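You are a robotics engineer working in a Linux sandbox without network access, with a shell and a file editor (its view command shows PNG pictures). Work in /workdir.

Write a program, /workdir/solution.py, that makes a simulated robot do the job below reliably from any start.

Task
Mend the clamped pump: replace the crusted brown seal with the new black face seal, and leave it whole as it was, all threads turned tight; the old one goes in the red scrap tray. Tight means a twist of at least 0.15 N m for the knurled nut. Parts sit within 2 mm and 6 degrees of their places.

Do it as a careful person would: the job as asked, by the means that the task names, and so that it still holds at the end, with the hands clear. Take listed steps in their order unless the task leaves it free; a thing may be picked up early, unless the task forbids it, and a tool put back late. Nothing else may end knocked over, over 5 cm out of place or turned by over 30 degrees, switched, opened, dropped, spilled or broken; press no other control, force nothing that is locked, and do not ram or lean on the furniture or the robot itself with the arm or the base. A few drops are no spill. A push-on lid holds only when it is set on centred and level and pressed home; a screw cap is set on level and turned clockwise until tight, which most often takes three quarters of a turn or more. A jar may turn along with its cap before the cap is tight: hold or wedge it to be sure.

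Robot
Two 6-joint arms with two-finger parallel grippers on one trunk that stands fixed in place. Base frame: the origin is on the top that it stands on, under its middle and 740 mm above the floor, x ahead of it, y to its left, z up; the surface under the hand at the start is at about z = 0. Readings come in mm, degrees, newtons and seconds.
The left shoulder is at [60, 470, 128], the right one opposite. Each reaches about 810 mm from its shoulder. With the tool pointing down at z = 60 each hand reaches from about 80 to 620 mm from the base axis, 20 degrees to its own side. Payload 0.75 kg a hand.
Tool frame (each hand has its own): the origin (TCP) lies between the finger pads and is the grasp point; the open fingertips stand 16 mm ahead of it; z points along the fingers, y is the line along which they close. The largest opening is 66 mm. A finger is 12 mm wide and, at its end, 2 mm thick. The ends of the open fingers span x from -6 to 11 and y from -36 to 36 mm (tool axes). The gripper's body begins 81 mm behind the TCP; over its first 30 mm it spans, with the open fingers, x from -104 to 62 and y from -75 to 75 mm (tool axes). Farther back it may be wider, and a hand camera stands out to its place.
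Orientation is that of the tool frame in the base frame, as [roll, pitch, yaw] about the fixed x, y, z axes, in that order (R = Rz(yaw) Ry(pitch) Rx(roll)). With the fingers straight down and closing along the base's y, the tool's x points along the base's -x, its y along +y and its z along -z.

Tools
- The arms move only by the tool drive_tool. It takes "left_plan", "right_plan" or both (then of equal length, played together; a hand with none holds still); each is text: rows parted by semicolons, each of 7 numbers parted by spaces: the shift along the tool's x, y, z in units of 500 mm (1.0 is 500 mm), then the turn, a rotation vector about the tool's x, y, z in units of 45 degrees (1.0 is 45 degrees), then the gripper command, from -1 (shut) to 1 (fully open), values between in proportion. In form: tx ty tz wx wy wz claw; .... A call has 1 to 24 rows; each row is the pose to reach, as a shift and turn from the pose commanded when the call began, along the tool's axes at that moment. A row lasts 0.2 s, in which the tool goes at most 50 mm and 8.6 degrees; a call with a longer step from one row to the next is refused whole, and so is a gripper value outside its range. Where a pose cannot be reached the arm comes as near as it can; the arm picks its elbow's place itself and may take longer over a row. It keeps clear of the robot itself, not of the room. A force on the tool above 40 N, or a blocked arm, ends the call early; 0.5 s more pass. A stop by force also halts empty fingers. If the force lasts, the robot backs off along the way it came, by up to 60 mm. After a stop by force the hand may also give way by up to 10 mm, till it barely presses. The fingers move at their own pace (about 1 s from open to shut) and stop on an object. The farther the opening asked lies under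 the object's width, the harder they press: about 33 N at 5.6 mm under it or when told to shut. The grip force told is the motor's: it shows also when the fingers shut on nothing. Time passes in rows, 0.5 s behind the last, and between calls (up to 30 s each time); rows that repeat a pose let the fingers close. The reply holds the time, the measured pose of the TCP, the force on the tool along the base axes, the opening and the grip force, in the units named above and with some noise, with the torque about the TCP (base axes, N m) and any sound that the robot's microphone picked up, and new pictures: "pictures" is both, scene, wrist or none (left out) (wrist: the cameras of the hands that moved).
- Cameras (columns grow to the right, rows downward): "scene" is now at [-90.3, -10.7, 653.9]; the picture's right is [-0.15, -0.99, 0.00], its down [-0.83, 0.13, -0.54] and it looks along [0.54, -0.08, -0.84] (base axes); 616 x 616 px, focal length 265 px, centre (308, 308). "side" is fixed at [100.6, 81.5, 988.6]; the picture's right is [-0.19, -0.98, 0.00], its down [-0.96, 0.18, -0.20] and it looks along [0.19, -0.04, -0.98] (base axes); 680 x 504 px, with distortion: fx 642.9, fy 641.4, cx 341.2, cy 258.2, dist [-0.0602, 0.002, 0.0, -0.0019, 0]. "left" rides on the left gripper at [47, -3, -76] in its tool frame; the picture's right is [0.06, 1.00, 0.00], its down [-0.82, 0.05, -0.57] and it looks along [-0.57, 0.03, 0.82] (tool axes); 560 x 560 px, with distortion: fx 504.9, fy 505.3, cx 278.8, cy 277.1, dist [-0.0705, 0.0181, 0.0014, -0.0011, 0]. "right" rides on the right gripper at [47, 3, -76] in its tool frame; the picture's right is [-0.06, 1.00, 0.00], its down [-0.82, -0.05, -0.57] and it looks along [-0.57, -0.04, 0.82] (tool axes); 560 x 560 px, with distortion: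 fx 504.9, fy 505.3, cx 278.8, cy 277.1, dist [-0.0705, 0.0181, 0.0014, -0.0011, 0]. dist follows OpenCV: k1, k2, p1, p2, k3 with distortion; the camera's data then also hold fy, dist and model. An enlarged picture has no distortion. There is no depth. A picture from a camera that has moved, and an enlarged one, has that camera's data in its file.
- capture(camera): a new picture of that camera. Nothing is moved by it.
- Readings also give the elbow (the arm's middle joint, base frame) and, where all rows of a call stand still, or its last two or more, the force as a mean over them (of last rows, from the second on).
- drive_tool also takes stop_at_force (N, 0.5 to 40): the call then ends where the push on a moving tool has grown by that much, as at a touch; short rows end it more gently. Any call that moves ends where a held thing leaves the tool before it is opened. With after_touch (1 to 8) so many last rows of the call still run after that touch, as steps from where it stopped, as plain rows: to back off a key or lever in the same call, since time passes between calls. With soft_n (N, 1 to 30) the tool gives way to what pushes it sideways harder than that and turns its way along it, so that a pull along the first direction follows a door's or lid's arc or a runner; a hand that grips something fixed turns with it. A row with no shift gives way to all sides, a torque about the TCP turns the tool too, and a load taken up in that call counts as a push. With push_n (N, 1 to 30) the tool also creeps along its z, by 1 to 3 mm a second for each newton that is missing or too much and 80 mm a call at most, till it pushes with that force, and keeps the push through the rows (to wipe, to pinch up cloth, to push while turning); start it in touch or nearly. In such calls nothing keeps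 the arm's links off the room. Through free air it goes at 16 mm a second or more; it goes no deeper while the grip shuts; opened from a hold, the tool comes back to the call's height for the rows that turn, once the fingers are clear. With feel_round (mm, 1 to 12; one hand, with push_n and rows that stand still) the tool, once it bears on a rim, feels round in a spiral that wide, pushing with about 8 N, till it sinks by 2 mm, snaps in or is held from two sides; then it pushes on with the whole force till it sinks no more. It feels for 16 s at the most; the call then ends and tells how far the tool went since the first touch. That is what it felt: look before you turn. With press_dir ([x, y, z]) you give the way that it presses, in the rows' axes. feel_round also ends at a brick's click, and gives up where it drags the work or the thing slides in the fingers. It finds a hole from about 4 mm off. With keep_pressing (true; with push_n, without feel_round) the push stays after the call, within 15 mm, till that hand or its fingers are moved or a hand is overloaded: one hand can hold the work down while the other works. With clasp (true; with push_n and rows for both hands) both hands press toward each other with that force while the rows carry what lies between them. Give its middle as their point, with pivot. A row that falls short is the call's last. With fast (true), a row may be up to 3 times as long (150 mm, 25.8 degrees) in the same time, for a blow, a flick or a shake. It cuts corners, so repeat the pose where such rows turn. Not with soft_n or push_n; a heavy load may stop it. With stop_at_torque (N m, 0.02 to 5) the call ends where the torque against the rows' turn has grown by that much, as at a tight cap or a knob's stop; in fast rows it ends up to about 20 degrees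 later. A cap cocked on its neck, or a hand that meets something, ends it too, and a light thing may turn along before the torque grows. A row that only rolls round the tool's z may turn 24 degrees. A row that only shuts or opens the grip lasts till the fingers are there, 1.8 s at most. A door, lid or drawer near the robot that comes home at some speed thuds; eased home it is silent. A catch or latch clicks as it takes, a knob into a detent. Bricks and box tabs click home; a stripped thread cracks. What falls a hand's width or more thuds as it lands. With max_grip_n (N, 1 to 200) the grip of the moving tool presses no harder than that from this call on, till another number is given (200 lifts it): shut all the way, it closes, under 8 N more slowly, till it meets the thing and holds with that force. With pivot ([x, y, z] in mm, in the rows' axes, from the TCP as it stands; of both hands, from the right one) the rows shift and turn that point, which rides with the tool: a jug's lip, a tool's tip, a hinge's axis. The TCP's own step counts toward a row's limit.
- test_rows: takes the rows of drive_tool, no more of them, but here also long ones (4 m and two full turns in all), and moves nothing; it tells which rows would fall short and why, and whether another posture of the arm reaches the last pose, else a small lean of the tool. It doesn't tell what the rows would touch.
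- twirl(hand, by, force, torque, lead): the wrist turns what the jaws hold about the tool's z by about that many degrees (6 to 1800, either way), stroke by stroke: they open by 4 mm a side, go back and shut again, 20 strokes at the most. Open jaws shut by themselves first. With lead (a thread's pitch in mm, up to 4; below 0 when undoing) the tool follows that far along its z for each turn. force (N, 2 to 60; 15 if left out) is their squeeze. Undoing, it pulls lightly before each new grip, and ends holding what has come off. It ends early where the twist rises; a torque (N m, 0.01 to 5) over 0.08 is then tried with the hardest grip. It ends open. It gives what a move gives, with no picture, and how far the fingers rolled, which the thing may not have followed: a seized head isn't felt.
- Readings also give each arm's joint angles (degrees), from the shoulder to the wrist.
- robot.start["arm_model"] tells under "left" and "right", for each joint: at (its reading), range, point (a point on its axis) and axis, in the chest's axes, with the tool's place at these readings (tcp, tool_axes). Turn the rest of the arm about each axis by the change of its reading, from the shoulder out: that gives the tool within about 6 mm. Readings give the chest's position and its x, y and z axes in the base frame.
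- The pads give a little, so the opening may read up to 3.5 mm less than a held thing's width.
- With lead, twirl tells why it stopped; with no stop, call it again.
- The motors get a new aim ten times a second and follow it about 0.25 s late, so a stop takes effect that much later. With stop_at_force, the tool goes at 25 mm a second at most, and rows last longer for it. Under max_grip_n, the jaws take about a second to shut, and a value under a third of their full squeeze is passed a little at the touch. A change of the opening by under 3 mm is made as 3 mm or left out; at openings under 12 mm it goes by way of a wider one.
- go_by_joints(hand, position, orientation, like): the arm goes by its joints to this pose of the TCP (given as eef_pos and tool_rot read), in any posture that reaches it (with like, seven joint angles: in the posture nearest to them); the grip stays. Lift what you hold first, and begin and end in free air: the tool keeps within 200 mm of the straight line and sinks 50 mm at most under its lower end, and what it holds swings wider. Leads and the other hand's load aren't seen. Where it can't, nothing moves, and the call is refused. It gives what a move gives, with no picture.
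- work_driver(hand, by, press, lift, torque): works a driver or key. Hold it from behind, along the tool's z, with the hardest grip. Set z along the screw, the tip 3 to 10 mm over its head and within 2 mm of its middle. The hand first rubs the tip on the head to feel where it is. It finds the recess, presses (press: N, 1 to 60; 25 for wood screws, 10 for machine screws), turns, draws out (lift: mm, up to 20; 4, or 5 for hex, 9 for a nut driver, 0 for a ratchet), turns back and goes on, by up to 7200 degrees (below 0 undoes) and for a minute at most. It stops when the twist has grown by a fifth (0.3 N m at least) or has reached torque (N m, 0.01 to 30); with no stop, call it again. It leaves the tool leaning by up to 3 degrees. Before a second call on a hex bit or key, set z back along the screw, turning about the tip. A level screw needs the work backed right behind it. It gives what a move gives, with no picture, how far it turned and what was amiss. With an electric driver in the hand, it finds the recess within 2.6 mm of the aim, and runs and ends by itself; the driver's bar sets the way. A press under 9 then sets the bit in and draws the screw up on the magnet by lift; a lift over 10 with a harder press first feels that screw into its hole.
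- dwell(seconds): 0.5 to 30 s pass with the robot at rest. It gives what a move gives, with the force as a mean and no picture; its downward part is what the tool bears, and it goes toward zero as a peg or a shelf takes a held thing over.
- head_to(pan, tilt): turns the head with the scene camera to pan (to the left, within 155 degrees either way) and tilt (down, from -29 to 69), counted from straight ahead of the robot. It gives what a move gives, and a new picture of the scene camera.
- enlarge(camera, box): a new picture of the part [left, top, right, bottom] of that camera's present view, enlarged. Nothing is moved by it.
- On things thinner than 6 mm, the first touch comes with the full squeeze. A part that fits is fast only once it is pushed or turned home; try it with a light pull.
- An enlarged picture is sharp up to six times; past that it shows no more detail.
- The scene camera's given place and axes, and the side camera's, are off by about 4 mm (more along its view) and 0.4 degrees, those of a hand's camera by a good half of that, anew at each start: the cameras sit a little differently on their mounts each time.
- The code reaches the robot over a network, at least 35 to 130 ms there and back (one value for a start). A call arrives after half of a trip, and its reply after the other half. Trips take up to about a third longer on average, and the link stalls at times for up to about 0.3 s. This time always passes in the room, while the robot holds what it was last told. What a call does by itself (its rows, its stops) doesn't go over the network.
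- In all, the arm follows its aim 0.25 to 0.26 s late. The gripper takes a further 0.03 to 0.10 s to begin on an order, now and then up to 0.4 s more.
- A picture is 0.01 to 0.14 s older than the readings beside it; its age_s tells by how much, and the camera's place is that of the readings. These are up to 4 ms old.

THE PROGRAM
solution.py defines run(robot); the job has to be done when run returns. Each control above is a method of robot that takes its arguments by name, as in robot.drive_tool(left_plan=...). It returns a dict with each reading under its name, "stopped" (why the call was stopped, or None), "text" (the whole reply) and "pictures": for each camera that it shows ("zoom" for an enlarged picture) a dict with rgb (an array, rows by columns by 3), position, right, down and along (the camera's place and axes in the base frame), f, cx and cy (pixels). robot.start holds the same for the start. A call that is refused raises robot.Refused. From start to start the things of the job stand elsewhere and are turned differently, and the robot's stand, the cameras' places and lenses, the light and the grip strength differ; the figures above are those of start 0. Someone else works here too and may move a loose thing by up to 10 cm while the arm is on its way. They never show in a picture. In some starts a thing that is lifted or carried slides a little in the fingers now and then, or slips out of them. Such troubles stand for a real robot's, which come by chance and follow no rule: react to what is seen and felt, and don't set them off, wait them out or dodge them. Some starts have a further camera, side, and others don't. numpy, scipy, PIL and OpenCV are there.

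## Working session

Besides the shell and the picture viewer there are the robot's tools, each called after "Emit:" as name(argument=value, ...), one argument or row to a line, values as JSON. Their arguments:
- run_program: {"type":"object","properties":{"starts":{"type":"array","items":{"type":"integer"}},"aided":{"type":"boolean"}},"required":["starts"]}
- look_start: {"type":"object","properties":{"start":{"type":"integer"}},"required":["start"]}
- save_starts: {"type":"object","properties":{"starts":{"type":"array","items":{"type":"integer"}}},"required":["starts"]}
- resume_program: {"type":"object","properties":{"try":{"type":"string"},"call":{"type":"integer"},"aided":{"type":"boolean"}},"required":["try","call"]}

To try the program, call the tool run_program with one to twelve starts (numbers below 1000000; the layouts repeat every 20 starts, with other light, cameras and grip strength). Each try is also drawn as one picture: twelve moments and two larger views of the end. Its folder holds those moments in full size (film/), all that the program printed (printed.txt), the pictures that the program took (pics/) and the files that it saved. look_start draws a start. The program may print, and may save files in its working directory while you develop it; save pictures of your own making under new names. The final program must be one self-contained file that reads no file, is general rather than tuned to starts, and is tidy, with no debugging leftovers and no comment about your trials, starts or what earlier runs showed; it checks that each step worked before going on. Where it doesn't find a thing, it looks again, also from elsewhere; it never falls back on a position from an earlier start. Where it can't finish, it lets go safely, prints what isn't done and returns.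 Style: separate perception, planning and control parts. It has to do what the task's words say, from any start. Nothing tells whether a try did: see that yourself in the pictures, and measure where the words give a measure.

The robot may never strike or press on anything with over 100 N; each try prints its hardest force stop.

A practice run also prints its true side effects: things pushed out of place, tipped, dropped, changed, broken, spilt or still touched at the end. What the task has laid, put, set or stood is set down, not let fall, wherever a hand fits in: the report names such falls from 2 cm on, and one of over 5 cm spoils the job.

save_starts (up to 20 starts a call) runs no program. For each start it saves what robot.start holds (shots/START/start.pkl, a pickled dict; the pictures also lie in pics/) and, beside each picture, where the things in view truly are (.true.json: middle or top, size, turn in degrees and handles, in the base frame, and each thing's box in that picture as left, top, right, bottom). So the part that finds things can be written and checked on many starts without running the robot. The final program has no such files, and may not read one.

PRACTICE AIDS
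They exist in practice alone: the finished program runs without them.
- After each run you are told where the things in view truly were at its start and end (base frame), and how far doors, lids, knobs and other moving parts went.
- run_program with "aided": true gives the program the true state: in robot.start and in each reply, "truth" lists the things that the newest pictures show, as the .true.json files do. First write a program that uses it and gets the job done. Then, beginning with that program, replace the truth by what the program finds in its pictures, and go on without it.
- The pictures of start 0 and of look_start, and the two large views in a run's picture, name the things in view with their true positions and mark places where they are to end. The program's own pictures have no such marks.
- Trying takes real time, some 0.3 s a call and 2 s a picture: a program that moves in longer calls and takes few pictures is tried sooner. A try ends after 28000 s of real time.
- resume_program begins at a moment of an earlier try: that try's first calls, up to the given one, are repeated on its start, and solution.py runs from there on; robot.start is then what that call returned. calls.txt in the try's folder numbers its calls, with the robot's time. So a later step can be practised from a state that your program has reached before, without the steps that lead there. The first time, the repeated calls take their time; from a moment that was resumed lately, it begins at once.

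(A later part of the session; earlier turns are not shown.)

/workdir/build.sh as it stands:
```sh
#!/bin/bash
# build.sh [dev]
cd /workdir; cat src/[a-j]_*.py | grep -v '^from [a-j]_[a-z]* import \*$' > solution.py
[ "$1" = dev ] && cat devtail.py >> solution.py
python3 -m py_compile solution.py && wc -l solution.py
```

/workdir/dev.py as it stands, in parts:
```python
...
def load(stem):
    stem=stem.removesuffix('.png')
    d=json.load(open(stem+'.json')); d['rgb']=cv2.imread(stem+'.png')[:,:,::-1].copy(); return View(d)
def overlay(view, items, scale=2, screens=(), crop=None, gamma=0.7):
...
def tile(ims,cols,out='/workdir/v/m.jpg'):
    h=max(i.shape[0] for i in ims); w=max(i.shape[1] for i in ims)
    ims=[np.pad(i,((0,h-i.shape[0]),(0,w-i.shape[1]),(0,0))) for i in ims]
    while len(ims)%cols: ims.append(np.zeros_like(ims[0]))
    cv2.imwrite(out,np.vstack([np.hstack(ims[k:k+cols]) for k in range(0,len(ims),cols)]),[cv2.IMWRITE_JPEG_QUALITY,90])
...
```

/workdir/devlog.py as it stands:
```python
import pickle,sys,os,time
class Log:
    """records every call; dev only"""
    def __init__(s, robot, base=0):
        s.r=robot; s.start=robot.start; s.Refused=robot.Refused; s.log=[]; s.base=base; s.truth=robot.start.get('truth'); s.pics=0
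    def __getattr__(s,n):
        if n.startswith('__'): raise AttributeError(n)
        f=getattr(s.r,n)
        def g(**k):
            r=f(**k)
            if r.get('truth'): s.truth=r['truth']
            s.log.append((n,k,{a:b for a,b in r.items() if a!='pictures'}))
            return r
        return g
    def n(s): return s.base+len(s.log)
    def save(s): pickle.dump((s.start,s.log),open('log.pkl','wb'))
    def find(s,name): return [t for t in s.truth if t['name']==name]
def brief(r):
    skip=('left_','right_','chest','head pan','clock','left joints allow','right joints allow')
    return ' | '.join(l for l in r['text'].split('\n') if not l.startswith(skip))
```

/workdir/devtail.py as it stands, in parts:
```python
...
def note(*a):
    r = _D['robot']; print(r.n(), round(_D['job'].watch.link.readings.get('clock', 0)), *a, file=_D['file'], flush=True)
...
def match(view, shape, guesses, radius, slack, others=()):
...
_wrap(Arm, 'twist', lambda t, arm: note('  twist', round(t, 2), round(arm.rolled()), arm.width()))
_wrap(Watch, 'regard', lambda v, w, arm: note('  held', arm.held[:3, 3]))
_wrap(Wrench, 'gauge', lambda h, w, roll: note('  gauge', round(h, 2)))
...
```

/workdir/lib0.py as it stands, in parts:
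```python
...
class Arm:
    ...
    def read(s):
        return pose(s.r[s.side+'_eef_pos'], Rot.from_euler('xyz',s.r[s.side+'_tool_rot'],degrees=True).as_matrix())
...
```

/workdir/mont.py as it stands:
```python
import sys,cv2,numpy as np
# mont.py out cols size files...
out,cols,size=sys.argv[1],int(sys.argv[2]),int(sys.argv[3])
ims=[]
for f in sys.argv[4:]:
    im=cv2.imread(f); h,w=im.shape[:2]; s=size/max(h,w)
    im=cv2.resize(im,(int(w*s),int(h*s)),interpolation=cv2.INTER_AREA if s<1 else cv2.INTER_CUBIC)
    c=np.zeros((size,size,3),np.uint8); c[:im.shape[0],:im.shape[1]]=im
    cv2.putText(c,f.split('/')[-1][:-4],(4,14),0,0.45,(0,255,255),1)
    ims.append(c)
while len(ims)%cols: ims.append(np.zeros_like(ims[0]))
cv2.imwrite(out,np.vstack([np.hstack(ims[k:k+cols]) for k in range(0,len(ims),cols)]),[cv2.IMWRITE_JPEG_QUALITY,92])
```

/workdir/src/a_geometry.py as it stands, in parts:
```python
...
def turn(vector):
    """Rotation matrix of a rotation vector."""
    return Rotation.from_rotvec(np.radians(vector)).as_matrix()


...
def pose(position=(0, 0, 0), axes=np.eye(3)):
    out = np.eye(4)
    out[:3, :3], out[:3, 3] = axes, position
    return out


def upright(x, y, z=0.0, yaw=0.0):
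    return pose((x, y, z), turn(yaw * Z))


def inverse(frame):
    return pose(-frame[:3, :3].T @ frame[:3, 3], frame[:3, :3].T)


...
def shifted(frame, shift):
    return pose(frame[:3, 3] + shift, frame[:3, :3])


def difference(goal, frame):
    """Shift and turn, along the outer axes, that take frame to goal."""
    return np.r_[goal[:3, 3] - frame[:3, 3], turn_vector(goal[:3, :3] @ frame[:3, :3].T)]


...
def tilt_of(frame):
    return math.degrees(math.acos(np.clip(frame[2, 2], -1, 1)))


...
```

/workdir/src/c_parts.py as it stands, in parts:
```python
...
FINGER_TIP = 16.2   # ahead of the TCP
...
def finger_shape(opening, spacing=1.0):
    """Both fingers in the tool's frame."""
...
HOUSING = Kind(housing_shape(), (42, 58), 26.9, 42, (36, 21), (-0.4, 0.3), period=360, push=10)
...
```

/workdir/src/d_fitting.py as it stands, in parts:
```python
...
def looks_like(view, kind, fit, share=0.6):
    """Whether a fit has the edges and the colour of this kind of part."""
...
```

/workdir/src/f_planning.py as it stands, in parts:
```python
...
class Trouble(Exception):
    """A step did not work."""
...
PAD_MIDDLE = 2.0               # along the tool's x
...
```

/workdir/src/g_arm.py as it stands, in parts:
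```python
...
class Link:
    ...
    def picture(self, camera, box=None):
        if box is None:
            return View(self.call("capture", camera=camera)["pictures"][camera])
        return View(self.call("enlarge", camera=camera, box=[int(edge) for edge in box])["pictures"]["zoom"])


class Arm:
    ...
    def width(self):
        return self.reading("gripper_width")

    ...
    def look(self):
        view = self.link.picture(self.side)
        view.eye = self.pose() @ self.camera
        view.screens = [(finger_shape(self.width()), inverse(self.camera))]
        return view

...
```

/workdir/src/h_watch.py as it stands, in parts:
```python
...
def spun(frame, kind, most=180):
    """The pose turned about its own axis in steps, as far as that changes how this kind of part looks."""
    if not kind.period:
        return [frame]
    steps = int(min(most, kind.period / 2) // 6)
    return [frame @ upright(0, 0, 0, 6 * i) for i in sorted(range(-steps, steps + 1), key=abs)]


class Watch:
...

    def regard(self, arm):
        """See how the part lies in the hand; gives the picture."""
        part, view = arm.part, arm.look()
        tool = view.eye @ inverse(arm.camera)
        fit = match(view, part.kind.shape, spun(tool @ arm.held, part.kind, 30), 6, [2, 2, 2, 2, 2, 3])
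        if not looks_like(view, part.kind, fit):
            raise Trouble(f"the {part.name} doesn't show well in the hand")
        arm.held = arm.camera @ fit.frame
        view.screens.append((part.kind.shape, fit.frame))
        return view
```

```bash
cd /workdir; ls runs/021*/pics | tail -12; python3 mont.py v/m.jpg 2 560 runs/021*/pics/355_left.png runs/021*/pics/357_left.png; cat runs/021*/notes.txt | head -400 | cut -c1-150 | grep -v gauge | grep -v 'fix' | head -150
```

```text
412_zoom.json
412_zoom.png
413_zoom.json
413_zoom.png
414_zoom.json
414_zoom.png
415_zoom.json
415_zoom.png
416_zoom.json
416_zoom.png
417_zoom.json
417_zoom.png
0 0 STEP begin []
4 7   at left [260. 380. 291.] [0.5 0.4 0.4]
5 12   at right [ 260. -380.  291.] [ 0.1 -0.3 -0.2]
8 12       find_pump body 0.87 842 [-1.3   0.21  1.62  0.03 -0.26  3.32]
9 12       find_part new 0.9 192 [-0.29 -0.15  1.47 -0.09 -0.59 -0.02]
9 12 STEP take_off ['left nut']
10 16   at left [260. 380. 291.] [-0.  -0.1 -0.3]
12 17   fingers left 0.97 [-0.19  1.4  -0.13 -0.04 -0.11  0.22]
13 19   at left [260. 380. 291.] [-0.1 -0.  -0.3]
15 20   fingers left 0.98 [-0.35  1.4   0.22 -0.05 -0.1   0.25]
16 24   at left [331.  71. 209.] [ 0.4 -0.7  1.3]
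18 29   at left [298.  65. 160.] [-0.5  0.8  1.9]
19 29   errors left [-0.6  -0.02 -0.24  1.68 -0.2  -0.92  5.22  4.93  0.59]
20 34   at left [341.  99. 150.] [ 0.5  0.9 -0.7]
21 34       locate nut 0.88 119 [ 0.09 -0.05 -0.62  0.46  1.32  0.15]
23 36       locate nut 0.91 123 [ 0.11  0.15  0.03  0.71 -0.06 -0.01]
25 40   grip 19.9 32.6 155
29 48       locate nut 0.92 124 [ 0.14  0.19  0.55  0.17 -0.18  0.01]
32 52   grip 19.6 32.6 154
36 61       locate nut 0.93 126 [ 0.07  0.06  0.78 -0.06 -0.22 -0.04]
38 64   grip 20.4 18.8 155
42 73       locate nut 0.93 125 [ 0.1   0.04  0.68 -0.38 -0.08  0.01]
44 76   grip 21.0 19.1 154
48 85       locate nut 0.9 122 [ 0.24  0.06  0.78 -0.32 -0.27  0.02]
50 88   grip 21.0 18.0 154
54 96       locate nut 0.96 129 [ 0.21  0.05  0.65 -0.48  0.06 -0.05]
56 99   grip 21.0 19.4 154
60 108       locate nut 0.93 125 [ 0.11  0.18  0.65  0.38  0.02 -0.03]
62 111   grip 20.2 17.5 154
66 120       locate nut 0.94 127 [ 0.35  0.07  0.85 -0.09 -0.27  0.03]
68 123   grip 19.9 16.3 154
73 138   at left [260. 380. 291.] [ 0.6 -0.2 -0.2]
75 138  plan left nut left 3.2 final from [341.23  99.4  116.96] to [340. 220.   0.] az -60 -30 tilt 0
76 144   at left [342.  98. 167.] [-0.1 -0.3  1. ]
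77 144       locate nut 0.87 118 [ 0.08 -0.16 -0.69  0.04 -0.21  0.17]
79 146       locate nut 0.76 103 [ 0.01  0.    0.24  0.27 -0.47  0.05]
81 149   grip 20.7 33.3 5
83 151       regard nut 0.8 82 [ 0.02  0.03  0.    0.67 -0.99 -0.04]
83 151   held [ 1.75  0.08 19.96]
84 156   at left [342. 219.  42.] [0.2 0.4 0.1]
85 156       regard nut 0.87 88 [ 0.02  0.05 -0.05  0.13 -0.06 -0.03]
85 156   held [ 1.76  0.13 20.  ]
89 162   lower -0.7 [ 0.3  -0.81 -0.71 -0.4  -0.32  0.01] [-4.9, 3.4, 5.5]
93 166       locate nut 0.84 112 [ 0.18 -0.07 -0.47  1.41  0.38 -0.07]
93 166 STEP take_off ['right nut']
95 173   at left [342.   7. 150.] [0.6 0.9 2. ]
96 173       locate nut 0.83 112 [ 0.12 -0.15 -1.07 -0.09  0.54  0.06]
98 175       locate nut 0.88 119 [-0.26  0.06 -0.59 -0.38  0.72  0.04]
101 180   grip 20.4 32.5 154
105 188       locate nut 0.94 127 [ 0.23 -0.07  1.06 -0.13 -0.07  0.  ]
109 194   grip 19.6 17.5 154
113 203       locate nut 0.92 124 [ 0.11  0.1   0.41 -0.2  -0.18 -0.02]
119 212   grip 20.7 17.5 154
123 221       locate nut 0.94 127 [ 0.1   0.09  0.44 -0.28  0.09 -0.04]
129 229   grip 20.7 17.6 154
133 238       locate nut 0.93 125 [ 0.14  0.04  0.68 -0.28  0.   -0.03]
138 246   grip 21.0 17.9 154
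142 254       locate nut 0.96 130 [ 0.15  0.06  0.8  -0.09  0.16 -0.04]
146 260   grip 21.0 18.6 154
150 269       locate nut 0.93 126 [ 0.17  0.02  0.78  0.24  0.1  -0.02]
154 275   grip 21.0 17.7 154
158 283       locate nut 0.95 127 [ 0.19  0.08  0.59  0.37 -0.17 -0.01]
160 286   grip 19.9 17.7 154
165 302   at left [260. 380. 291.] [1.9 0.1 1.1]
167 302  plan right nut left 4.5 final from [341.65   7.4  116.76] to [240. -40.   0.] az -60 -45 tilt 8
168 310   at left [342.   7. 168.] [-1.   1.9 -0.9]
169 310       locate nut 0.93 127 [ 0.08 -0.19 -0.49 -0.23 -0.19  0.03]
171 312       locate nut 0.96 129 [-0.17  0.21  0.74  0.07 -0.08 -0.07]
179 324   grip 20.7 32.9 0
181 326       regard nut 0.91 91 [-0.5  -0.08 -0.48 -0.34  0.04 -0.01]
181 326   held [ 3.38 -0.05 20.48]
182 330   at left [240. -40.  43.] [-0.4  0.4 -0.1]
183 330       regard nut 0.86 83 [ 0.03  0.01 -0.22  0.08 -0.13 -0.01]
183 330   held [ 3.39 -0.03 20.7 ]
187 337   lower -1.1 [ 0.15 -0.88 -1.07 -0.13 -0.17 -0.13] [0.6, -2.1, 4.2]
191 341       locate nut 0.93 125 [ 0.1   0.26 -0.26  0.05 -0.25 -0.03]
191 341 STEP take_off ['housing']
192 346   at left [260. 380. 291.] [ 3.  -1.4  1.2]
194 346  plan housing left 4.6 final from [341.44  53.4   74.  ] to [180.  40.   0.] az -60 -75 tilt 8
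195 351   at left [342.  53. 175.] [ 0.1  0.3 -0.9]
196 351       locate housing 0.83 257 [ 0.15 -0.15  0.07 -0.15 -0.18 -0.14]
198 353       locate housing 0.87 272 [ 0.1  -0.13  0.04 -0.14 -0.12 -0.17]
204 362   grip 26.3 33.3 2
206 365       regard housing 0.92 228 [ 0.31  0.15 -0.05 -0.07 -0.06  0.03]
206 365   held [ 8.39  0.01 58.1 ]
207 370   at left [180.  40.  81.] [ 1.9 -0.4  0.4]
208 370       regard housing 0.91 227 [ 0.02  0.07 -0.05  0.09 -0.03  0.11]
208 370   held [ 8.46  0.05 58.14]
212 376   lower -0.5 [ 0.18 -0.29 -0.54 -0.27 -0.08  0.19] [0.5, -4.0, 8.5]
216 380       locate housing 0.86 280 [ 0.04  0.31 -0.21  0.29  0.22 -0.5 ]
216 380 STEP take_off ['impeller']
217 385   at left [260. 380. 291.] [ 2.1 -0.3  0.3]
219 385  plan impeller left 4.3 final from [341.44  53.4   86.  ] to [260. 180.   0.] az -105 -105 tilt 0
221 392   at left [341.  51. 144.] [0.  1.1 0. ]
222 392       locate impeller 0.91 250 [-0.    0.2   0.9   0.23 -0.84 -0.  ]
224 394       locate impeller 0.86 217 [0.06 0.24 1.07 0.5  0.   0.32]
227 399   grip 11.8 33.0 47
228 401    TEXT drive_tool heard: pop
229 401       regard impeller 0.78 134 [-0.32 -1.07 -0.81 -0.26 -0.54  0.68]
229 401   held [ 1.23  0.17 30.49]
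230 406   at left [260. 179.  52.] [1.  0.6 0. ]
231 406       regard impeller 0.9 157 [ 0.16  1.18  1.79  0.05 -0.26 -0.2 ]
231 406   held [ 2.41 -0.01 28.71]
235 414   lower 0.8 [ 0.58 -0.68  0.81 -0.22 -0.14  0.15] [-1.2, 1.2, 14.9]
239 418       locate impeller 0.89 227 [ 0.14 -0.24 -0.2   0.07 -0.45 -0.13]
239 418 STEP scrap []
241 424   at left [260. 380. 291.] [ 0.9 -0.   0.6]
243 424  plan old seal right 5.0 final from [341.44  53.4   74.  ] to [ 281.14 -226.81    4.  ] az 60 30 tilt 16
244 428   at right [ 260. -380.  291.] [ 0.7 -0.3 -1.5]
246 428   fingers right 1.0 [-0.18 -0.36  2.06 -0.04  0.    0.03]
247 430   at right [ 260. -380.  291.] [ 0.  -0.   0.3]
249 431   fingers right 0.99 [-0.31 -0.35  2.35 -0.03 -0.03  0.01]
250 436   at right [311.   1. 197.] [-0.2 -0.2  2.1]
252 439   at right [326.  27. 166.] [-0.7 -0.4  0.9]
253 439   errors right [-0.02  0.2   0.12 -0.96  0.64 -3.1   5.27  6.2   0.65]
254 441   at right [340.  52. 125.] [0.4 0.4 0.3]
255 441       locate old 0.77 151 [-0.18 -0.38  1.76  0.58 -1.18  0.18]
257 443       locate old 0.72 138 [-0.17 -0.45  1.42  0.57 -0.49  0.3 ]
265 455   grip 20.2 33.2 5
267 458       regard old 0.71 112 [ 0.44 -0.42  1.22  0.65 -0.89 -0.01]
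267 458   held [ 2.49 -0.01 17.46]
269 465   at right [ 279. -228.   44.] [ 0.6  0.8 -0.5]
270 465       regard old 0.75 119 [-0.08 -0.07  0.06  0.08  0.05 -0.01]
270 465   held [ 2.57 -0.03 17.37]
274 471   lower 0.2 [ 1.09  1.65  0.25  0.63 -0.73  0.23] [-2.3, -4.1, 12.2]
278 476       locate old 0.76 147 [-0.29 -0.35  1.13 -0.3  -0.26 -0.07]
278 476 STEP put_on ['new seal']
279 480   at right [ 260. -380.  291.] [ 1.1  0.5 -0.5]
281 480  plan new seal left 0.2 final from [193.42 151.47   0.  ] to [341.44  53.4   74.  ] az -75 -60 tilt 0
282 484   at left [194. 150.  50.] [0.2 0.8 0. ]
283 484       locate new 0.91 186 [ 0.86  1.71  2.12 -1.57 -0.85  0.01]
285 486       locate new 0.94 193 [ 0.03  0.09 -0.59 -1.69 -0.87  0.08]
287 490   grip 20.4 33.6 6
289 491       regard new 0.96 170 [ 0.33  0.01  0.05 -1.7  -1.14  0.07]
289 491   held [ 2.46  0.05 18.49]
290 496   at left [343.  51. 131.] [-0.4 -1.3 -0.4]
291 496       regard new 0.92 163 [-0.01 -0.1  -0.38 -0.05  0.15  0.06]
291 496   held [ 2.36 -0.   18.87]
293 497       regard new 0.93 164 [-0.02  0.03  0.23 -0.09 -0.03  0.06]
293 497   held [ 2.41 -0.01 18.64]
298 503       regard new 0.92 163 [-0.01  0.02  0.02  0.05 -0.04  0.06]
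298 503   held [ 2.43 -0.   18.62]
306 517   lower 2.0 [ 0.13  0.07  1.99 -0.38 -0.35  0.01] [-5.1, 6.4, 1.2]
307 518   press 6 [343.26  50.99  94.51] 1.6 [-1.8, 3.7, 7.6]
308 519   press 10 [343.26  50.99  94.41] 1.6 [3.8, -4.5, 15.7]
309 520   press 14 [343.16  51.1   94.4 ] 1.6 [5.7, -9.4, 20.8]
313 526       locate new 0.85 174 [-0.11 -0.08  0.5  -1.11 -0.78  0.01]
313 526 STEP put_on ['impeller']
314 530   at left [260. 380. 291.] [ 0.5 -0.2  0.4]
316 530  plan impeller left 0.5 final from [260.41 179.15   0.09] to [341.44  53.4   86.  ] az -105 -105 tilt 0[ WARN:0@0.018] global loadsave.cpp:275 findDecoder imread_('runs/021*/pics/357_left.png'): can't open/read file: check file path/integrity
Traceback (most recent call last):
  File "/workdir/mont.py", line 6, in <module>
    im=cv2.imread(f); h,w=im.shape[:2]; s=size/max(h,w)
                          ^^^^^^^^
AttributeError: 'NoneType' object has no attribute 'shape'
```

View /workdir/v/m.jpg

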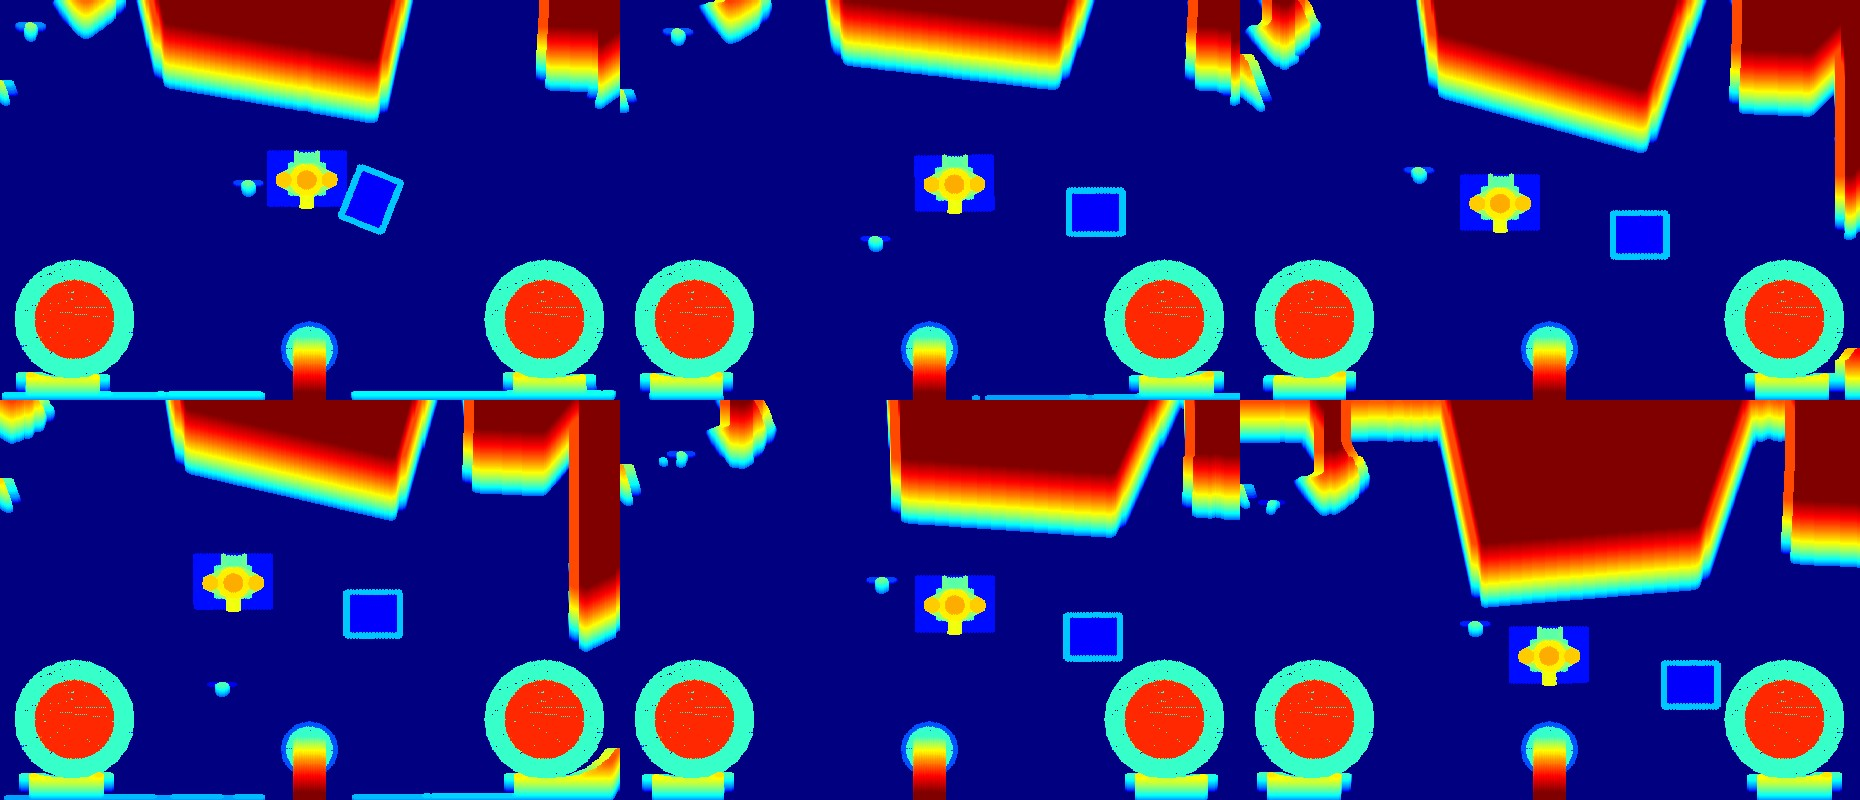

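```bash
cd /workdir; ls runs/021*/pics | grep png | tr '\n' ' '; echo; head -20 runs/021*/calls.txt | cut -c1-150; sed -n 350,375p runs/021*/calls.txt | cut -c1-120
```

```text
000_left.png 000_right.png 000_scene.png 000_side.png 003_scene.png 007_zoom.png 008_zoom.png 009_zoom.png 010_zoom.png 014_left.png 017_left.png 020_left.png 022_left.png 025_left.png 027_left.png 035_left.png 043_left.png 052_left.png 059_left.png 067_left.png 075_left.png 083_left.png 093_zoom.png 094_zoom.png 097_left.png 099_left.png 103_left.png 106_left.png 115_left.png 118_left.png 121_left.png 129_left.png 138_left.png 150_left.png 161_left.png 171_left.png 180_left.png 189_left.png 198_zoom.png 199_zoom.png 202_left.png 204_left.png 214_left.png 217_left.png 225_left.png 227_zoom.png 228_zoom.png 231_left.png 233_left.png 241_left.png 243_left.png 252_left.png 254_zoom.png 255_zoom.png 259_left.png 261_left.png 266_left.png 268_left.png 277_left.png 280_zoom.png 281_zoom.png 284_right.png 287_right.png 290_right.png 292_right.png 294_right.png 296_right.png 306_right.png 310_right.png 318_right.png 320_zoom.png 321_zoom.png 323_left.png 325_left.png 330_left.png 332_left.png 334_left.png 339_left.png 355_left.png 357_zoom.png 358_zoom.png 361_left.png 363_left.png 368_left.png 371_left.png 373_left.png 375_left.png 386_left.png 390_zoom.png 391_zoom.png 393_left.png 395_left.png 399_left.png 401_left.png 406_zoom.png 407_zoom.png 408_zoom.png 409_zoom.png 410_zoom.png 411_zoom.png 412_zoom.png 413_zoom.png 414_zoom.png 415_zoom.png 416_zoom.png 417_zoom.png 
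1 0.8 s go_by_joints
2 1.6 s go_by_joints
3 2.8 s head_to
4 7.0 s drive_tool
5 11.6 s drive_tool
6 11.7 s enlarge
7 11.8 s enlarge
8 11.9 s enlarge
9 12.6 s enlarge
10 15.9 s drive_tool
11 16.9 s drive_tool
12 17.0 s capture
13 18.9 s drive_tool
14 19.8 s drive_tool
15 19.9 s capture
16 24.4 s drive_tool
17 24.5 s capture
18 29.3 s drive_tool
19 29.4 s capture
20 33.9 s drive_tool
350 582.7 s drive_tool
351 582.7 s capture
352 585.2 s drive_tool
353 586.4 s drive_tool
354 588.1 s drive_tool
355 588.2 s capture
356 592.7 s drive_tool
357 592.8 s capture
358 596.1 s drive_tool
359 596.9 s go_by_joints
360 598.2 s drive_tool
361 602.1 s drive_tool
362 602.1 s enlarge
363 602.2 s enlarge
364 602.4 s enlarge
365 602.7 s enlarge
366 603.1 s enlarge
367 603.1 s enlarge
368 603.3 s enlarge
369 603.7 s enlarge
370 604.0 s enlarge
371 604.1 s enlarge
372 604.3 s enlarge
373 604.6 s enlarge
```

```bash
cd /workdir; cat >> dev.py <<'E'
def runpics(run):
    d=glob.glob(f'/workdir/runs/{run}*')[0] if not os.path.isdir(str(run)) else run
    files=sorted((f for f in glob.glob(d+'/pics/*.png') if not os.path.basename(f).startswith('000')),key=lambda f:int(os.path.basename(f).split('_')[0]))
    calls=[int(l.split()[0]) for l in open(d+'/calls.txt') if l.split()[-1] in('capture','enlarge','head_to')]
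    return dict(zip(calls[len(calls)-len(files):],files))
E
cat > pic.py <<'E'
import sys; from dev import *
p=runpics(sys.argv[1]); ims=[]
for c in sys.argv[2:]:
    im=cv2.imread(p[int(c)]); im=cv2.resize(im,None,fx=560/max(im.shape),fy=560/max(im.shape),interpolation=cv2.INTER_AREA); cv2.putText(im,c,(5,20),0,0.7,(0,0,255),2); ims.append(im)
tile(ims,min(3,len(ims)))
E
python3 pic.py 021 355 357 364
```

```text
(no output)
```

View /workdir/v/m.jpg

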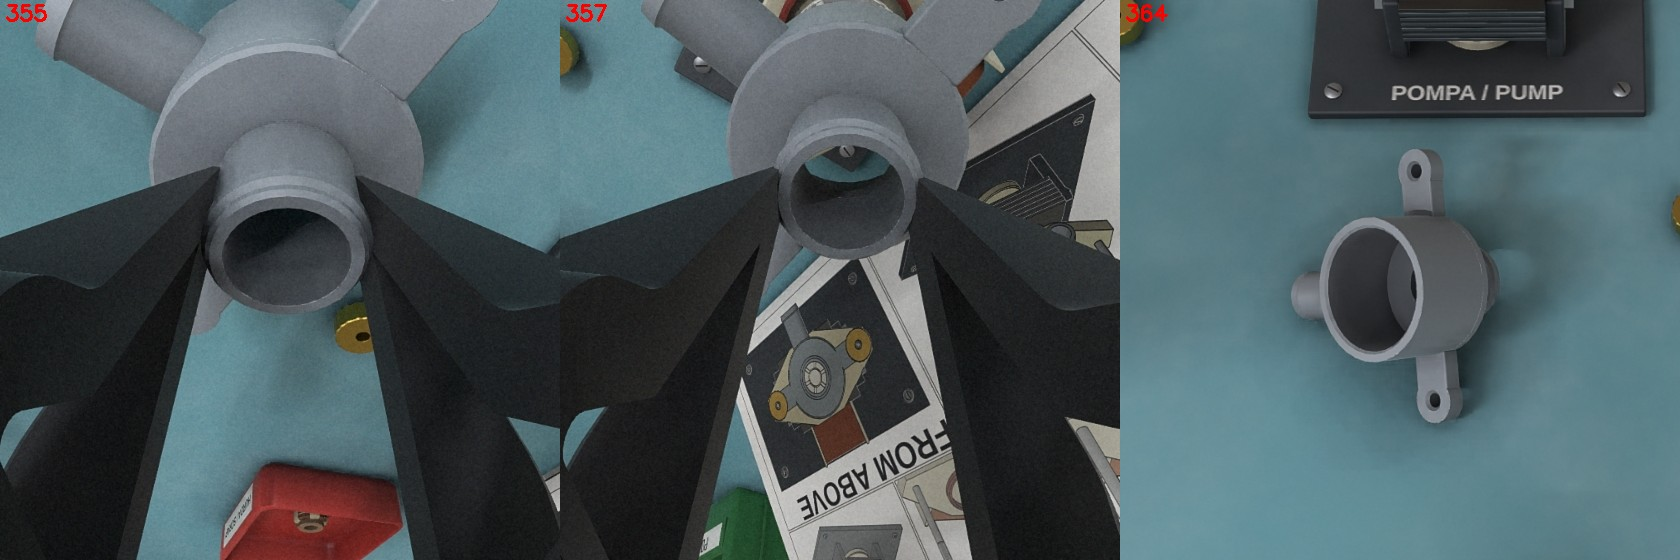

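```bash
cd /workdir; cat > t4.py <<'E'
from dev import *
import pickle
fits=pickle.load(open(glob.glob('runs/021*')[0]+'/fits.pkl','rb')); P=runpics('021')
a=[f for f in fits if f['n']==355][0]; b=[f for f in fits if f['n']==357][0]
cam,w=b['cams']['left']; held=cam@a['frame']; print(w, a['cams']['left'][1])
v=load(P[357]); v.eye=cam; v.screens=[(finger_shape(w),inverse(cam))]
t=time.time()
gs=[]
for dz in (0,6,12):
  for sw in (-16,-8,0,8,16):
    for tw in (-12,0,12):
        gs.append(pose((0,0,10))@pose(axes=turn(sw*Y))@pose((0,0,dz-10))@held@upright(0,0,0,tw))
f=match(v,HOUSING.shape,gs,10,[4,4,4,5,5,5]); print(f.share,f.count,time.time()-t)
new=cam@f.frame
g=pose((0,0,50))
print(difference(new@g,held@g), (held@g)[:3,3])
tile([overlay(v,[(HOUSING.shape,f.frame)],screens=v.screens)],1)
E
python3 t4.py
```

```text
25.8 26.3
0.7588652482269503 214 0.2008962631225586
[ 2.16  0.19 15.1  -0.13 -7.84 11.5 ] [2.   0.04 8.31]
```

View /workdir/v/m.jpg

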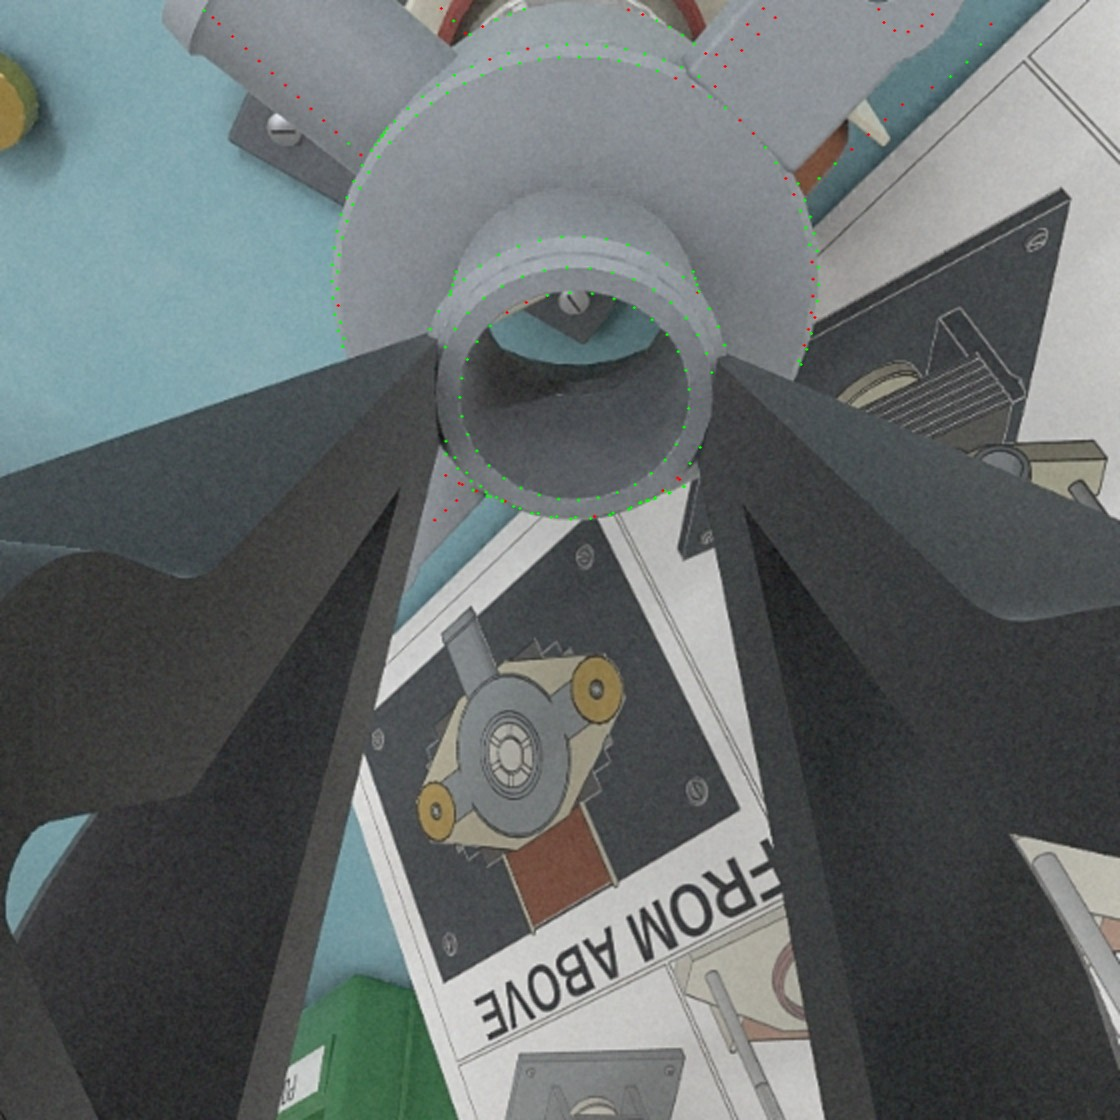

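```bash
cd /workdir; python3 - <<'E'
import re
p='src/h_watch.py'; s=open(p).read()
old=s[s.index("    def regard(self, arm):"):]
new='''    def regard(self, arm):
        """See how the part lies in the hand, where it may have slid, swung or twisted; gives the picture."""
        part, view = arm.part, arm.look()
        kind, tool = part.kind, view.eye @ inverse(arm.camera)
        fit = match(view, kind.shape, spun(tool @ arm.held, kind, 30), 6, [2, 2, 2, 2, 2, 3])
        if fit.share < 0.8:
            pads = tool @ pose((PAD_MIDDLE, 0, FINGER_TIP - 3))
            guesses = [pads @ pose(axes=turn(swing * Y)) @ inverse(pads) @ shifted(tool @ arm.held, -drop * Z)
                       for drop in np.linspace(0, np.ptp(kind.band), 3) for swing in (0, -10, 10, -20, 20, -32, 32)]
            rough = match(view, kind.shape, guesses, 8, [4, 4, 4, 5, 5, 5])
            fine = match(view, kind.shape, spun(view.eye @ rough.frame, kind, 42), 2, [3, 3, 3, 3, 3, 3])
            fit = max([fit, rough, fine], key=lambda fit: fit.count * fit.share)
        if not looks_like(view, kind, fit):
            raise Trouble(f"the {part.name} doesn't show well in the hand")
        arm.held = arm.camera @ fit.frame
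        view.screens.append((kind.shape, fit.frame))
        return view


'''
open(p,'w').write(s.replace(old,new))
p='devtail.py'; s=open(p).read()
s=s.replace("note('  held', arm.held[:3, 3])","note('  held', arm.part.name, arm.held[:3, 3], 'tilt', round(tilt_of(arm.pose() @ arm.held), 1), 'w', arm.width())")
open(p,'w').write(s)
E
./build.sh dev
```

```text
1735 solution.py
```

Emit:
run_program(
  starts=[40,41,42,43,44,45,46,47],
  aided=true,
)

```text
start 40: the program ran to its end; ended at 811 s after 494 calls; force stops 0; side effects: none; picture: runs/022_start40/film.png
truly, at the start (base frame, mm): black face seal middle [314.0, 114.0, 6.0], turned -96.0 degrees; pump housing middle [322.0, 0.0, 105.0], turned -90.0 degrees; pump impeller middle [335.0, 0.0, 96.0], turned -90.0 degrees; knurled nut middle [335.0, 46.0, 118.0], turned -90.0 degrees; knurled nut middle [335.0, -46.0, 118.0], turned -90.0 degrees; scrap top [297.0, -130.0, 4.0], turned 158.0 degrees; red scrap tray middle [297.0, -130.0, 14.0], turned 158.0 degrees; leaflet middle [580.0, 52.0, 133.0], turned -100.0 degrees
truly, at the end (base frame, mm): black face seal middle [335.0, 0.0, 80.0], turned -111.0 degrees; pump housing middle [330.0, 248.0, 31.0], turned -61.0 degrees; pump impeller middle [335.0, 0.0, 96.0], turned -91.0 degrees; knurled nut middle [362.0, 155.0, 6.0], turned -127.0 degrees; knurled nut middle [202.0, -83.0, 6.0], turned -136.0 degrees; crusted brown seal middle [297.0, -124.0, 10.0], turned -98.0 degrees; scrap top [297.0, -129.0, 4.0], turned 158.0 degrees; red scrap tray middle [297.0, -129.0, 14.0], turned 158.0 degrees
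  the left hand doesn't make out the pump
  the left hand doesn't make out the pump
  the housing is not where it was
  the left hand doesn't make out the pump
  the left hand doesn't make out the pump
Could not put on the housing: it didn't work in several tries.
Not done: put on the housing; put on the left nut; put on the right nut; tighten the right nut half way; tighten the left nut; tighten the right nut; check the pump and the tray.
real 668 cpu 26 calls 494

start 41: the program ran to its end; ended at 820 s after 486 calls; force stops 0; side effects: none; picture: runs/022_start41/film.png
truly, at the start (base frame, mm): black face seal middle [212.0, 105.0, 6.0], turned -4.0 degrees; pump housing middle [322.0, -50.0, 105.0], turned -90.0 degrees; pump impeller middle [335.0, -50.0, 96.0], turned -90.0 degrees; knurled nut middle [335.0, -4.0, 118.0], turned -90.0 degrees; knurled nut middle [335.0, -96.0, 118.0], turned -90.0 degrees; scrap top [275.0, -330.0, 4.0], turned -90.0 degrees; red scrap tray middle [275.0, -330.0, 14.0], turned -90.0 degrees; leaflet middle [643.0, -59.0, 133.0], turned -98.0 degrees
truly, at the end (base frame, mm): black face seal middle [335.0, -50.0, 80.0], turned -18.0 degrees; pump housing middle [186.0, -184.0, 31.0], turned -89.0 degrees; pump impeller middle [335.0, -50.0, 96.0], turned -90.0 degrees; knurled nut middle [299.0, 75.0, 6.0], turned -151.0 degrees; knurled nut middle [399.0, -184.0, 6.0], turned -159.0 degrees; crusted brown seal middle [279.0, -324.0, 10.0], turned -121.0 degrees; scrap top [276.0, -330.0, 4.0], turned -90.0 degrees; red scrap tray middle [276.0, -330.0, 14.0], turned -90.0 degrees
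  the right hand doesn't make out the pump
  the right hand doesn't make out the pump
  the right hand doesn't make out the pump
  the right hand doesn't make out the pump
  the right hand doesn't make out the pump
  the right hand doesn't make out the pump
Could not put on the housing: it didn't work in several tries.
Not done: put on the housing; put on the left nut; put on the right nut; tighten the right nut half way; tighten the left nut; tighten the right nut; check the pump and the tray.
real 700 cpu 38 calls 486

start 42: the program ran to its end; ended at 871 s after 556 calls; force stops 2, the hardest at 60 N; side effects: none; picture: runs/022_start42/film.png
truly, at the start (base frame, mm): black face seal middle [341.0, 260.0, 6.0], turned -65.0 degrees; pump housing middle [272.0, 100.0, 105.0], turned -90.0 degrees; pump impeller middle [285.0, 100.0, 96.0], turned -90.0 degrees; knurled nut middle [285.0, 146.0, 118.0], turned -90.0 degrees; knurled nut middle [285.0, 54.0, 118.0], turned -90.0 degrees; scrap top [225.0, -180.0, 4.0], turned -90.0 degrees; red scrap tray middle [225.0, -180.0, 14.0], turned -90.0 degrees; leaflet middle [536.0, -13.0, 133.0], turned -106.0 degrees; pipe elbow middle [615.0, 520.0, 24.0], turned -60.0 degrees
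truly, at the end (base frame, mm): black face seal middle [285.0, 100.0, 80.0], turned -82.0 degrees; pump housing middle [272.0, 101.0, 106.0], turned -90.0 degrees; pump impeller middle [285.0, 100.0, 96.0], turned -90.0 degrees; knurled nut middle [285.0, 146.0, 118.0], turned -95.0 degrees; knurled nut middle [225.0, -22.0, 6.0], turned -99.0 degrees; crusted brown seal middle [228.0, -172.0, 10.0], turned -73.0 degrees; scrap top [230.0, -179.0, 4.0], turned -90.0 degrees; red scrap tray middle [230.0, -179.0, 14.0], turned -90.0 degrees; parts bin middle [575.0, -460.0, 63.0], turned -93.0 degrees
  the left arm stopped: stopped in row 2 (left hand): the force on the tool passed its limit at 40 N (the readings are from after the stop); the commanded pose is now the measured one
  the left arm stopped: stopped in row 8 (left hand): the force on the tool passed its limit at 60 N (the readings are from after the stop); the commanded pose is now the measured one
  the left arm stopped: stopped in row 5 (left hand): the held thing left the tool; the commanded pose is now the measured one
  the left nut is not in sight
  the left nut is not in sight
  the left nut is not in sight
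Could not put on the left nut: it didn't work in several tries.
Not done: put on the left nut; put on the right nut; tighten the right nut half way; tighten the left nut; tighten the right nut; check the pump and the tray.
real 755 cpu 20 calls 556

start 43: the program ran to its end; ended at 676 s after 413 calls; force stops 0; side effects: none; picture: runs/022_start43/film.png
truly, at the start (base frame, mm): black face seal middle [119.0, 171.0, 6.0], turned 10.0 degrees; pump housing middle [322.0, 150.0, 105.0], turned -90.0 degrees; knurled nut middle [335.0, 196.0, 118.0], turned -90.0 degrees; knurled nut middle [335.0, 104.0, 118.0], turned -90.0 degrees; scrap top [275.0, -130.0, 4.0], turned -90.0 degrees; parts bin middle [625.0, -410.0, 63.0], turned -93.0 degrees; leaflet middle [602.0, 10.0, 133.0], turned -103.0 degrees
truly, at the end (base frame, mm): black face seal middle [335.0, 150.0, 80.0], turned 39.0 degrees; pump housing middle [166.0, 161.0, 31.0], turned -105.0 degrees; pump impeller middle [335.0, 150.0, 96.0], turned -90.0 degrees; knurled nut middle [376.0, 299.0, 6.0], turned -126.0 degrees; knurled nut middle [299.0, 19.0, 6.0], turned -80.0 degrees; crusted brown seal middle [274.0, -134.0, 10.0], turned -109.0 degrees; scrap top [275.0, -130.0, 4.0], turned -90.0 degrees; red scrap tray middle [275.0, -130.0, 14.0], turned -90.0 degrees
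  the left hand doesn't make out the pump
  the left hand doesn't make out the pump
  the left hand doesn't make out the pump
  the left arm stopped: stopped in row 6 (left hand): the held thing left the tool; the commanded pose is now the measured one
  the left hand doesn't make out the pump
Could not put on the housing: it didn't work in several tries.
Not done: put on the housing; put on the left nut; put on the right nut; tighten the right nut half way; tighten the left nut; tighten the right nut; check the pump and the tray.
real 579 cpu 17 calls 413

start 44: the program ran to its end; ended at 1351 s after 844 calls; force stops 0; side effects: none; picture: runs/022_start44/film.png
truly, at the start (base frame, mm): black face seal middle [323.0, 94.0, 6.0], turned -141.0 degrees; pump housing middle [272.0, -50.0, 105.0], turned -90.0 degrees; pump impeller middle [285.0, -50.0, 96.0], turned -90.0 degrees; knurled nut middle [285.0, -4.0, 118.0], turned -90.0 degrees; knurled nut middle [285.0, -96.0, 118.0], turned -90.0 degrees; scrap top [225.0, -330.0, 4.0], turned -90.0 degrees; leaflet middle [536.0, -167.0, 133.0], turned -94.0 degrees; red scrap tray middle [225.0, -330.0, 14.0], turned -90.0 degrees; hose clip middle [575.0, 510.0, 6.0], turned -20.0 degrees
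truly, at the end (base frame, mm): black face seal middle [285.0, -50.0, 80.0], turned -148.0 degrees; pump housing middle [271.0, -50.0, 105.0], turned -90.0 degrees; pump impeller middle [285.0, -50.0, 96.0], turned -90.0 degrees; knurled nut middle [285.0, -4.0, 118.0], turned 88.0 degrees; knurled nut middle [285.0, -96.0, 119.0], turned -138.0 degrees; crusted brown seal middle [224.0, -328.0, 10.0], turned -107.0 degrees; scrap top [226.0, -330.0, 4.0], turned -90.0 degrees; red scrap tray middle [226.0, -330.0, 14.0], turned -90.0 degrees; leaflet middle [536.0, -167.0, 133.0], turned -94.0 degrees; hose clip middle [575.0, 510.0, 6.0], turned -20.0 degrees; pipe elbow middle [615.0, 370.0, 24.0], turned -60.0 degrees
  the new seal is not where it was
  the right hand doesn't make out the pump
  the right hand doesn't make out the pump
  the right hand doesn't make out the pump
The pump is mended.
real 1155 cpu 42 calls 844

start 45: the program ran to its end; ended at 840 s after 499 calls; force stops 1, the hardest at 40 N; side effects: none; picture: runs/022_start45/film.png
truly, at the start (base frame, mm): black face seal middle [234.0, 144.0, 6.0], turned 35.0 degrees; pump housing middle [172.0, 0.0, 105.0], turned -90.0 degrees; pump impeller middle [185.0, 0.0, 96.0], turned -90.0 degrees; knurled nut middle [185.0, 46.0, 118.0], turned -90.0 degrees; knurled nut middle [185.0, -46.0, 118.0], turned -90.0 degrees; scrap top [125.0, -280.0, 4.0], turned -90.0 degrees; leaflet middle [393.0, -76.0, 133.0], turned -86.0 degrees; red scrap tray middle [125.0, -280.0, 14.0], turned -90.0 degrees
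truly, at the end (base frame, mm): black face seal middle [185.0, 0.0, 80.0], turned 110.0 degrees; pump housing middle [68.0, 244.0, 31.0], turned -105.0 degrees; pump impeller middle [185.0, 0.0, 96.0], turned -89.0 degrees; knurled nut middle [102.0, 120.0, 6.0], turned -156.0 degrees; knurled nut middle [101.0, -117.0, 6.0], turned -127.0 degrees; crusted brown seal middle [125.0, -273.0, 10.0], turned -47.0 degrees; scrap top [125.0, -279.0, 4.0], turned -90.0 degrees; red scrap tray middle [125.0, -279.0, 14.0], turned -90.0 degrees; pipe elbow middle [515.0, 420.0, 24.0], turned -60.0 degrees; parts bin middle [475.0, -560.0, 63.0], turned -93.0 degrees; leaflet middle [393.0, -76.0, 133.0], turned -86.0 degrees; hose clip middle [475.0, 560.0, 6.0], turned -20.0 degrees
  the right arm stopped: stopped in row 4 (right hand): the force on the tool passed its limit at 40 N (the readings are from after the stop); the commanded pose is now the measured one
  the left hand doesn't make out the pump
  the left hand doesn't make out the pump
  the left hand doesn't make out the pump
  the left hand doesn't make out the pump
  the left hand doesn't make out the pump
Could not put on the housing: it didn't work in several tries.
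Not done: put on the housing; put on the left nut; put on the right nut; tighten the right nut half way; tighten the left nut; tighten the right nut; check the pump and the tray.
real 736 cpu 23 calls 499

start 46: the program ran to its end; ended at 776 s after 480 calls; force stops 1, the hardest at 41 N; side effects: none; picture: runs/022_start46/film.png
truly, at the start (base frame, mm): black face seal middle [118.0, 156.0, 6.0], turned 140.0 degrees; pump housing middle [222.0, 50.0, 105.0], turned -90.0 degrees; pump impeller middle [235.0, 50.0, 96.0], turned -90.0 degrees; knurled nut middle [235.0, 96.0, 118.0], turned -90.0 degrees; knurled nut middle [235.0, 4.0, 118.0], turned -90.0 degrees; scrap top [175.0, -230.0, 4.0], turned -90.0 degrees; leaflet middle [483.0, 3.0, 133.0], turned -104.0 degrees; red scrap tray middle [175.0, -230.0, 14.0], turned -90.0 degrees
truly, at the end (base frame, mm): black face seal middle [235.0, 50.0, 80.0], turned 154.0 degrees; pump housing middle [211.0, 227.0, 31.0], turned -47.0 degrees; pump impeller middle [235.0, 50.0, 96.0], turned -90.0 degrees; knurled nut middle [302.0, 177.0, 6.0], turned -133.0 degrees; knurled nut middle [144.0, -42.0, 6.0], turned 158.0 degrees; crusted brown seal middle [176.0, -229.0, 10.0], turned -89.0 degrees; scrap top [175.0, -229.0, 4.0], turned -90.0 degrees; red scrap tray middle [175.0, -229.0, 14.0], turned -90.0 degrees; parts bin middle [525.0, -510.0, 63.0], turned -93.0 degrees; pipe elbow middle [565.0, 470.0, 24.0], turned -60.0 degrees; hose clip middle [525.0, 610.0, 6.0], turned -20.0 degrees
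  the left hand doesn't make out the pump
  the left hand doesn't make out the pump
  the left hand doesn't make out the pump
  the left hand doesn't make out the pump
  the left arm stopped: stopped in row 8 (left hand): the force on the tool passed its limit at 41 N (the readings are from after the stop); the commanded pose is now the measured one
Could not put on the housing: it didn't work in several tries.
Not done: put on the housing; put on the left nut; put on the right nut; tighten the right nut half way; tighten the left nut; tighten the right nut; check the pump and the tray.
real 673 cpu 20 calls 480

start 47: the program ran to its end; ended at 507 s after 281 calls; force stops 1, the hardest at 40 N; side effects: wp seal worn is still touched; picture: runs/022_start47/film.png
truly, at the start (base frame, mm): black face seal middle [148.0, -68.0, 6.0], turned -89.0 degrees; pump housing middle [222.0, 0.0, 105.0], turned -90.0 degrees; pump impeller middle [235.0, 0.0, 96.0], turned -90.0 degrees; knurled nut middle [235.0, 46.0, 118.0], turned -90.0 degrees; knurled nut middle [235.0, -46.0, 118.0], turned -90.0 degrees; scrap top [175.0, -280.0, 4.0], turned -90.0 degrees; leaflet middle [462.0, 97.0, 133.0], turned -79.0 degrees; red scrap tray middle [175.0, -280.0, 14.0], turned -90.0 degrees
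truly, at the end (base frame, mm): black face seal middle [148.0, -68.0, 6.0], turned -89.0 degrees; pump housing middle [244.0, 177.0, 31.0], turned -74.0 degrees; pump impeller middle [117.0, -1.0, 10.0], turned -75.0 degrees; knurled nut middle [158.0, 119.0, 6.0], turned -166.0 degrees; knurled nut middle [281.0, -138.0, 6.0], turned -147.0 degrees; crusted brown seal middle [262.0, -381.0, 282.0], turned -161.0 degrees; scrap top [176.0, -279.0, 4.0], turned -90.0 degrees; red scrap tray middle [176.0, -279.0, 14.0], turned -90.0 degrees; leaflet middle [462.0, 97.0, 133.0], turned -79.0 degrees; pipe elbow middle [565.0, 420.0, 24.0], turned -60.0 degrees; parts bin middle [525.0, -560.0, 63.0], turned -93.0 degrees; hose clip middle [525.0, 560.0, 6.0], turned -20.0 degrees
  the right arm stopped: stopped in row 5 (right hand): the force on the tool passed its limit at 40 N (the readings are from after the stop); the commanded pose is now the measured one
  there is no place for the old seal
  there is no place for the old seal
  there is no place for the old seal
  there is no place for the old seal
  there is no place for the old seal
Could not put the old seal in the scrap tray: it didn't work in several tries.
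Not done: put the old seal in the scrap tray; put on the new seal; put on the impeller; put on the housing; put on the left nut; put on the right nut; tighten the right nut half way; tighten the left nut; tighten the right nut; check the pump and the tray.
real 449 cpu 25 calls 281
```

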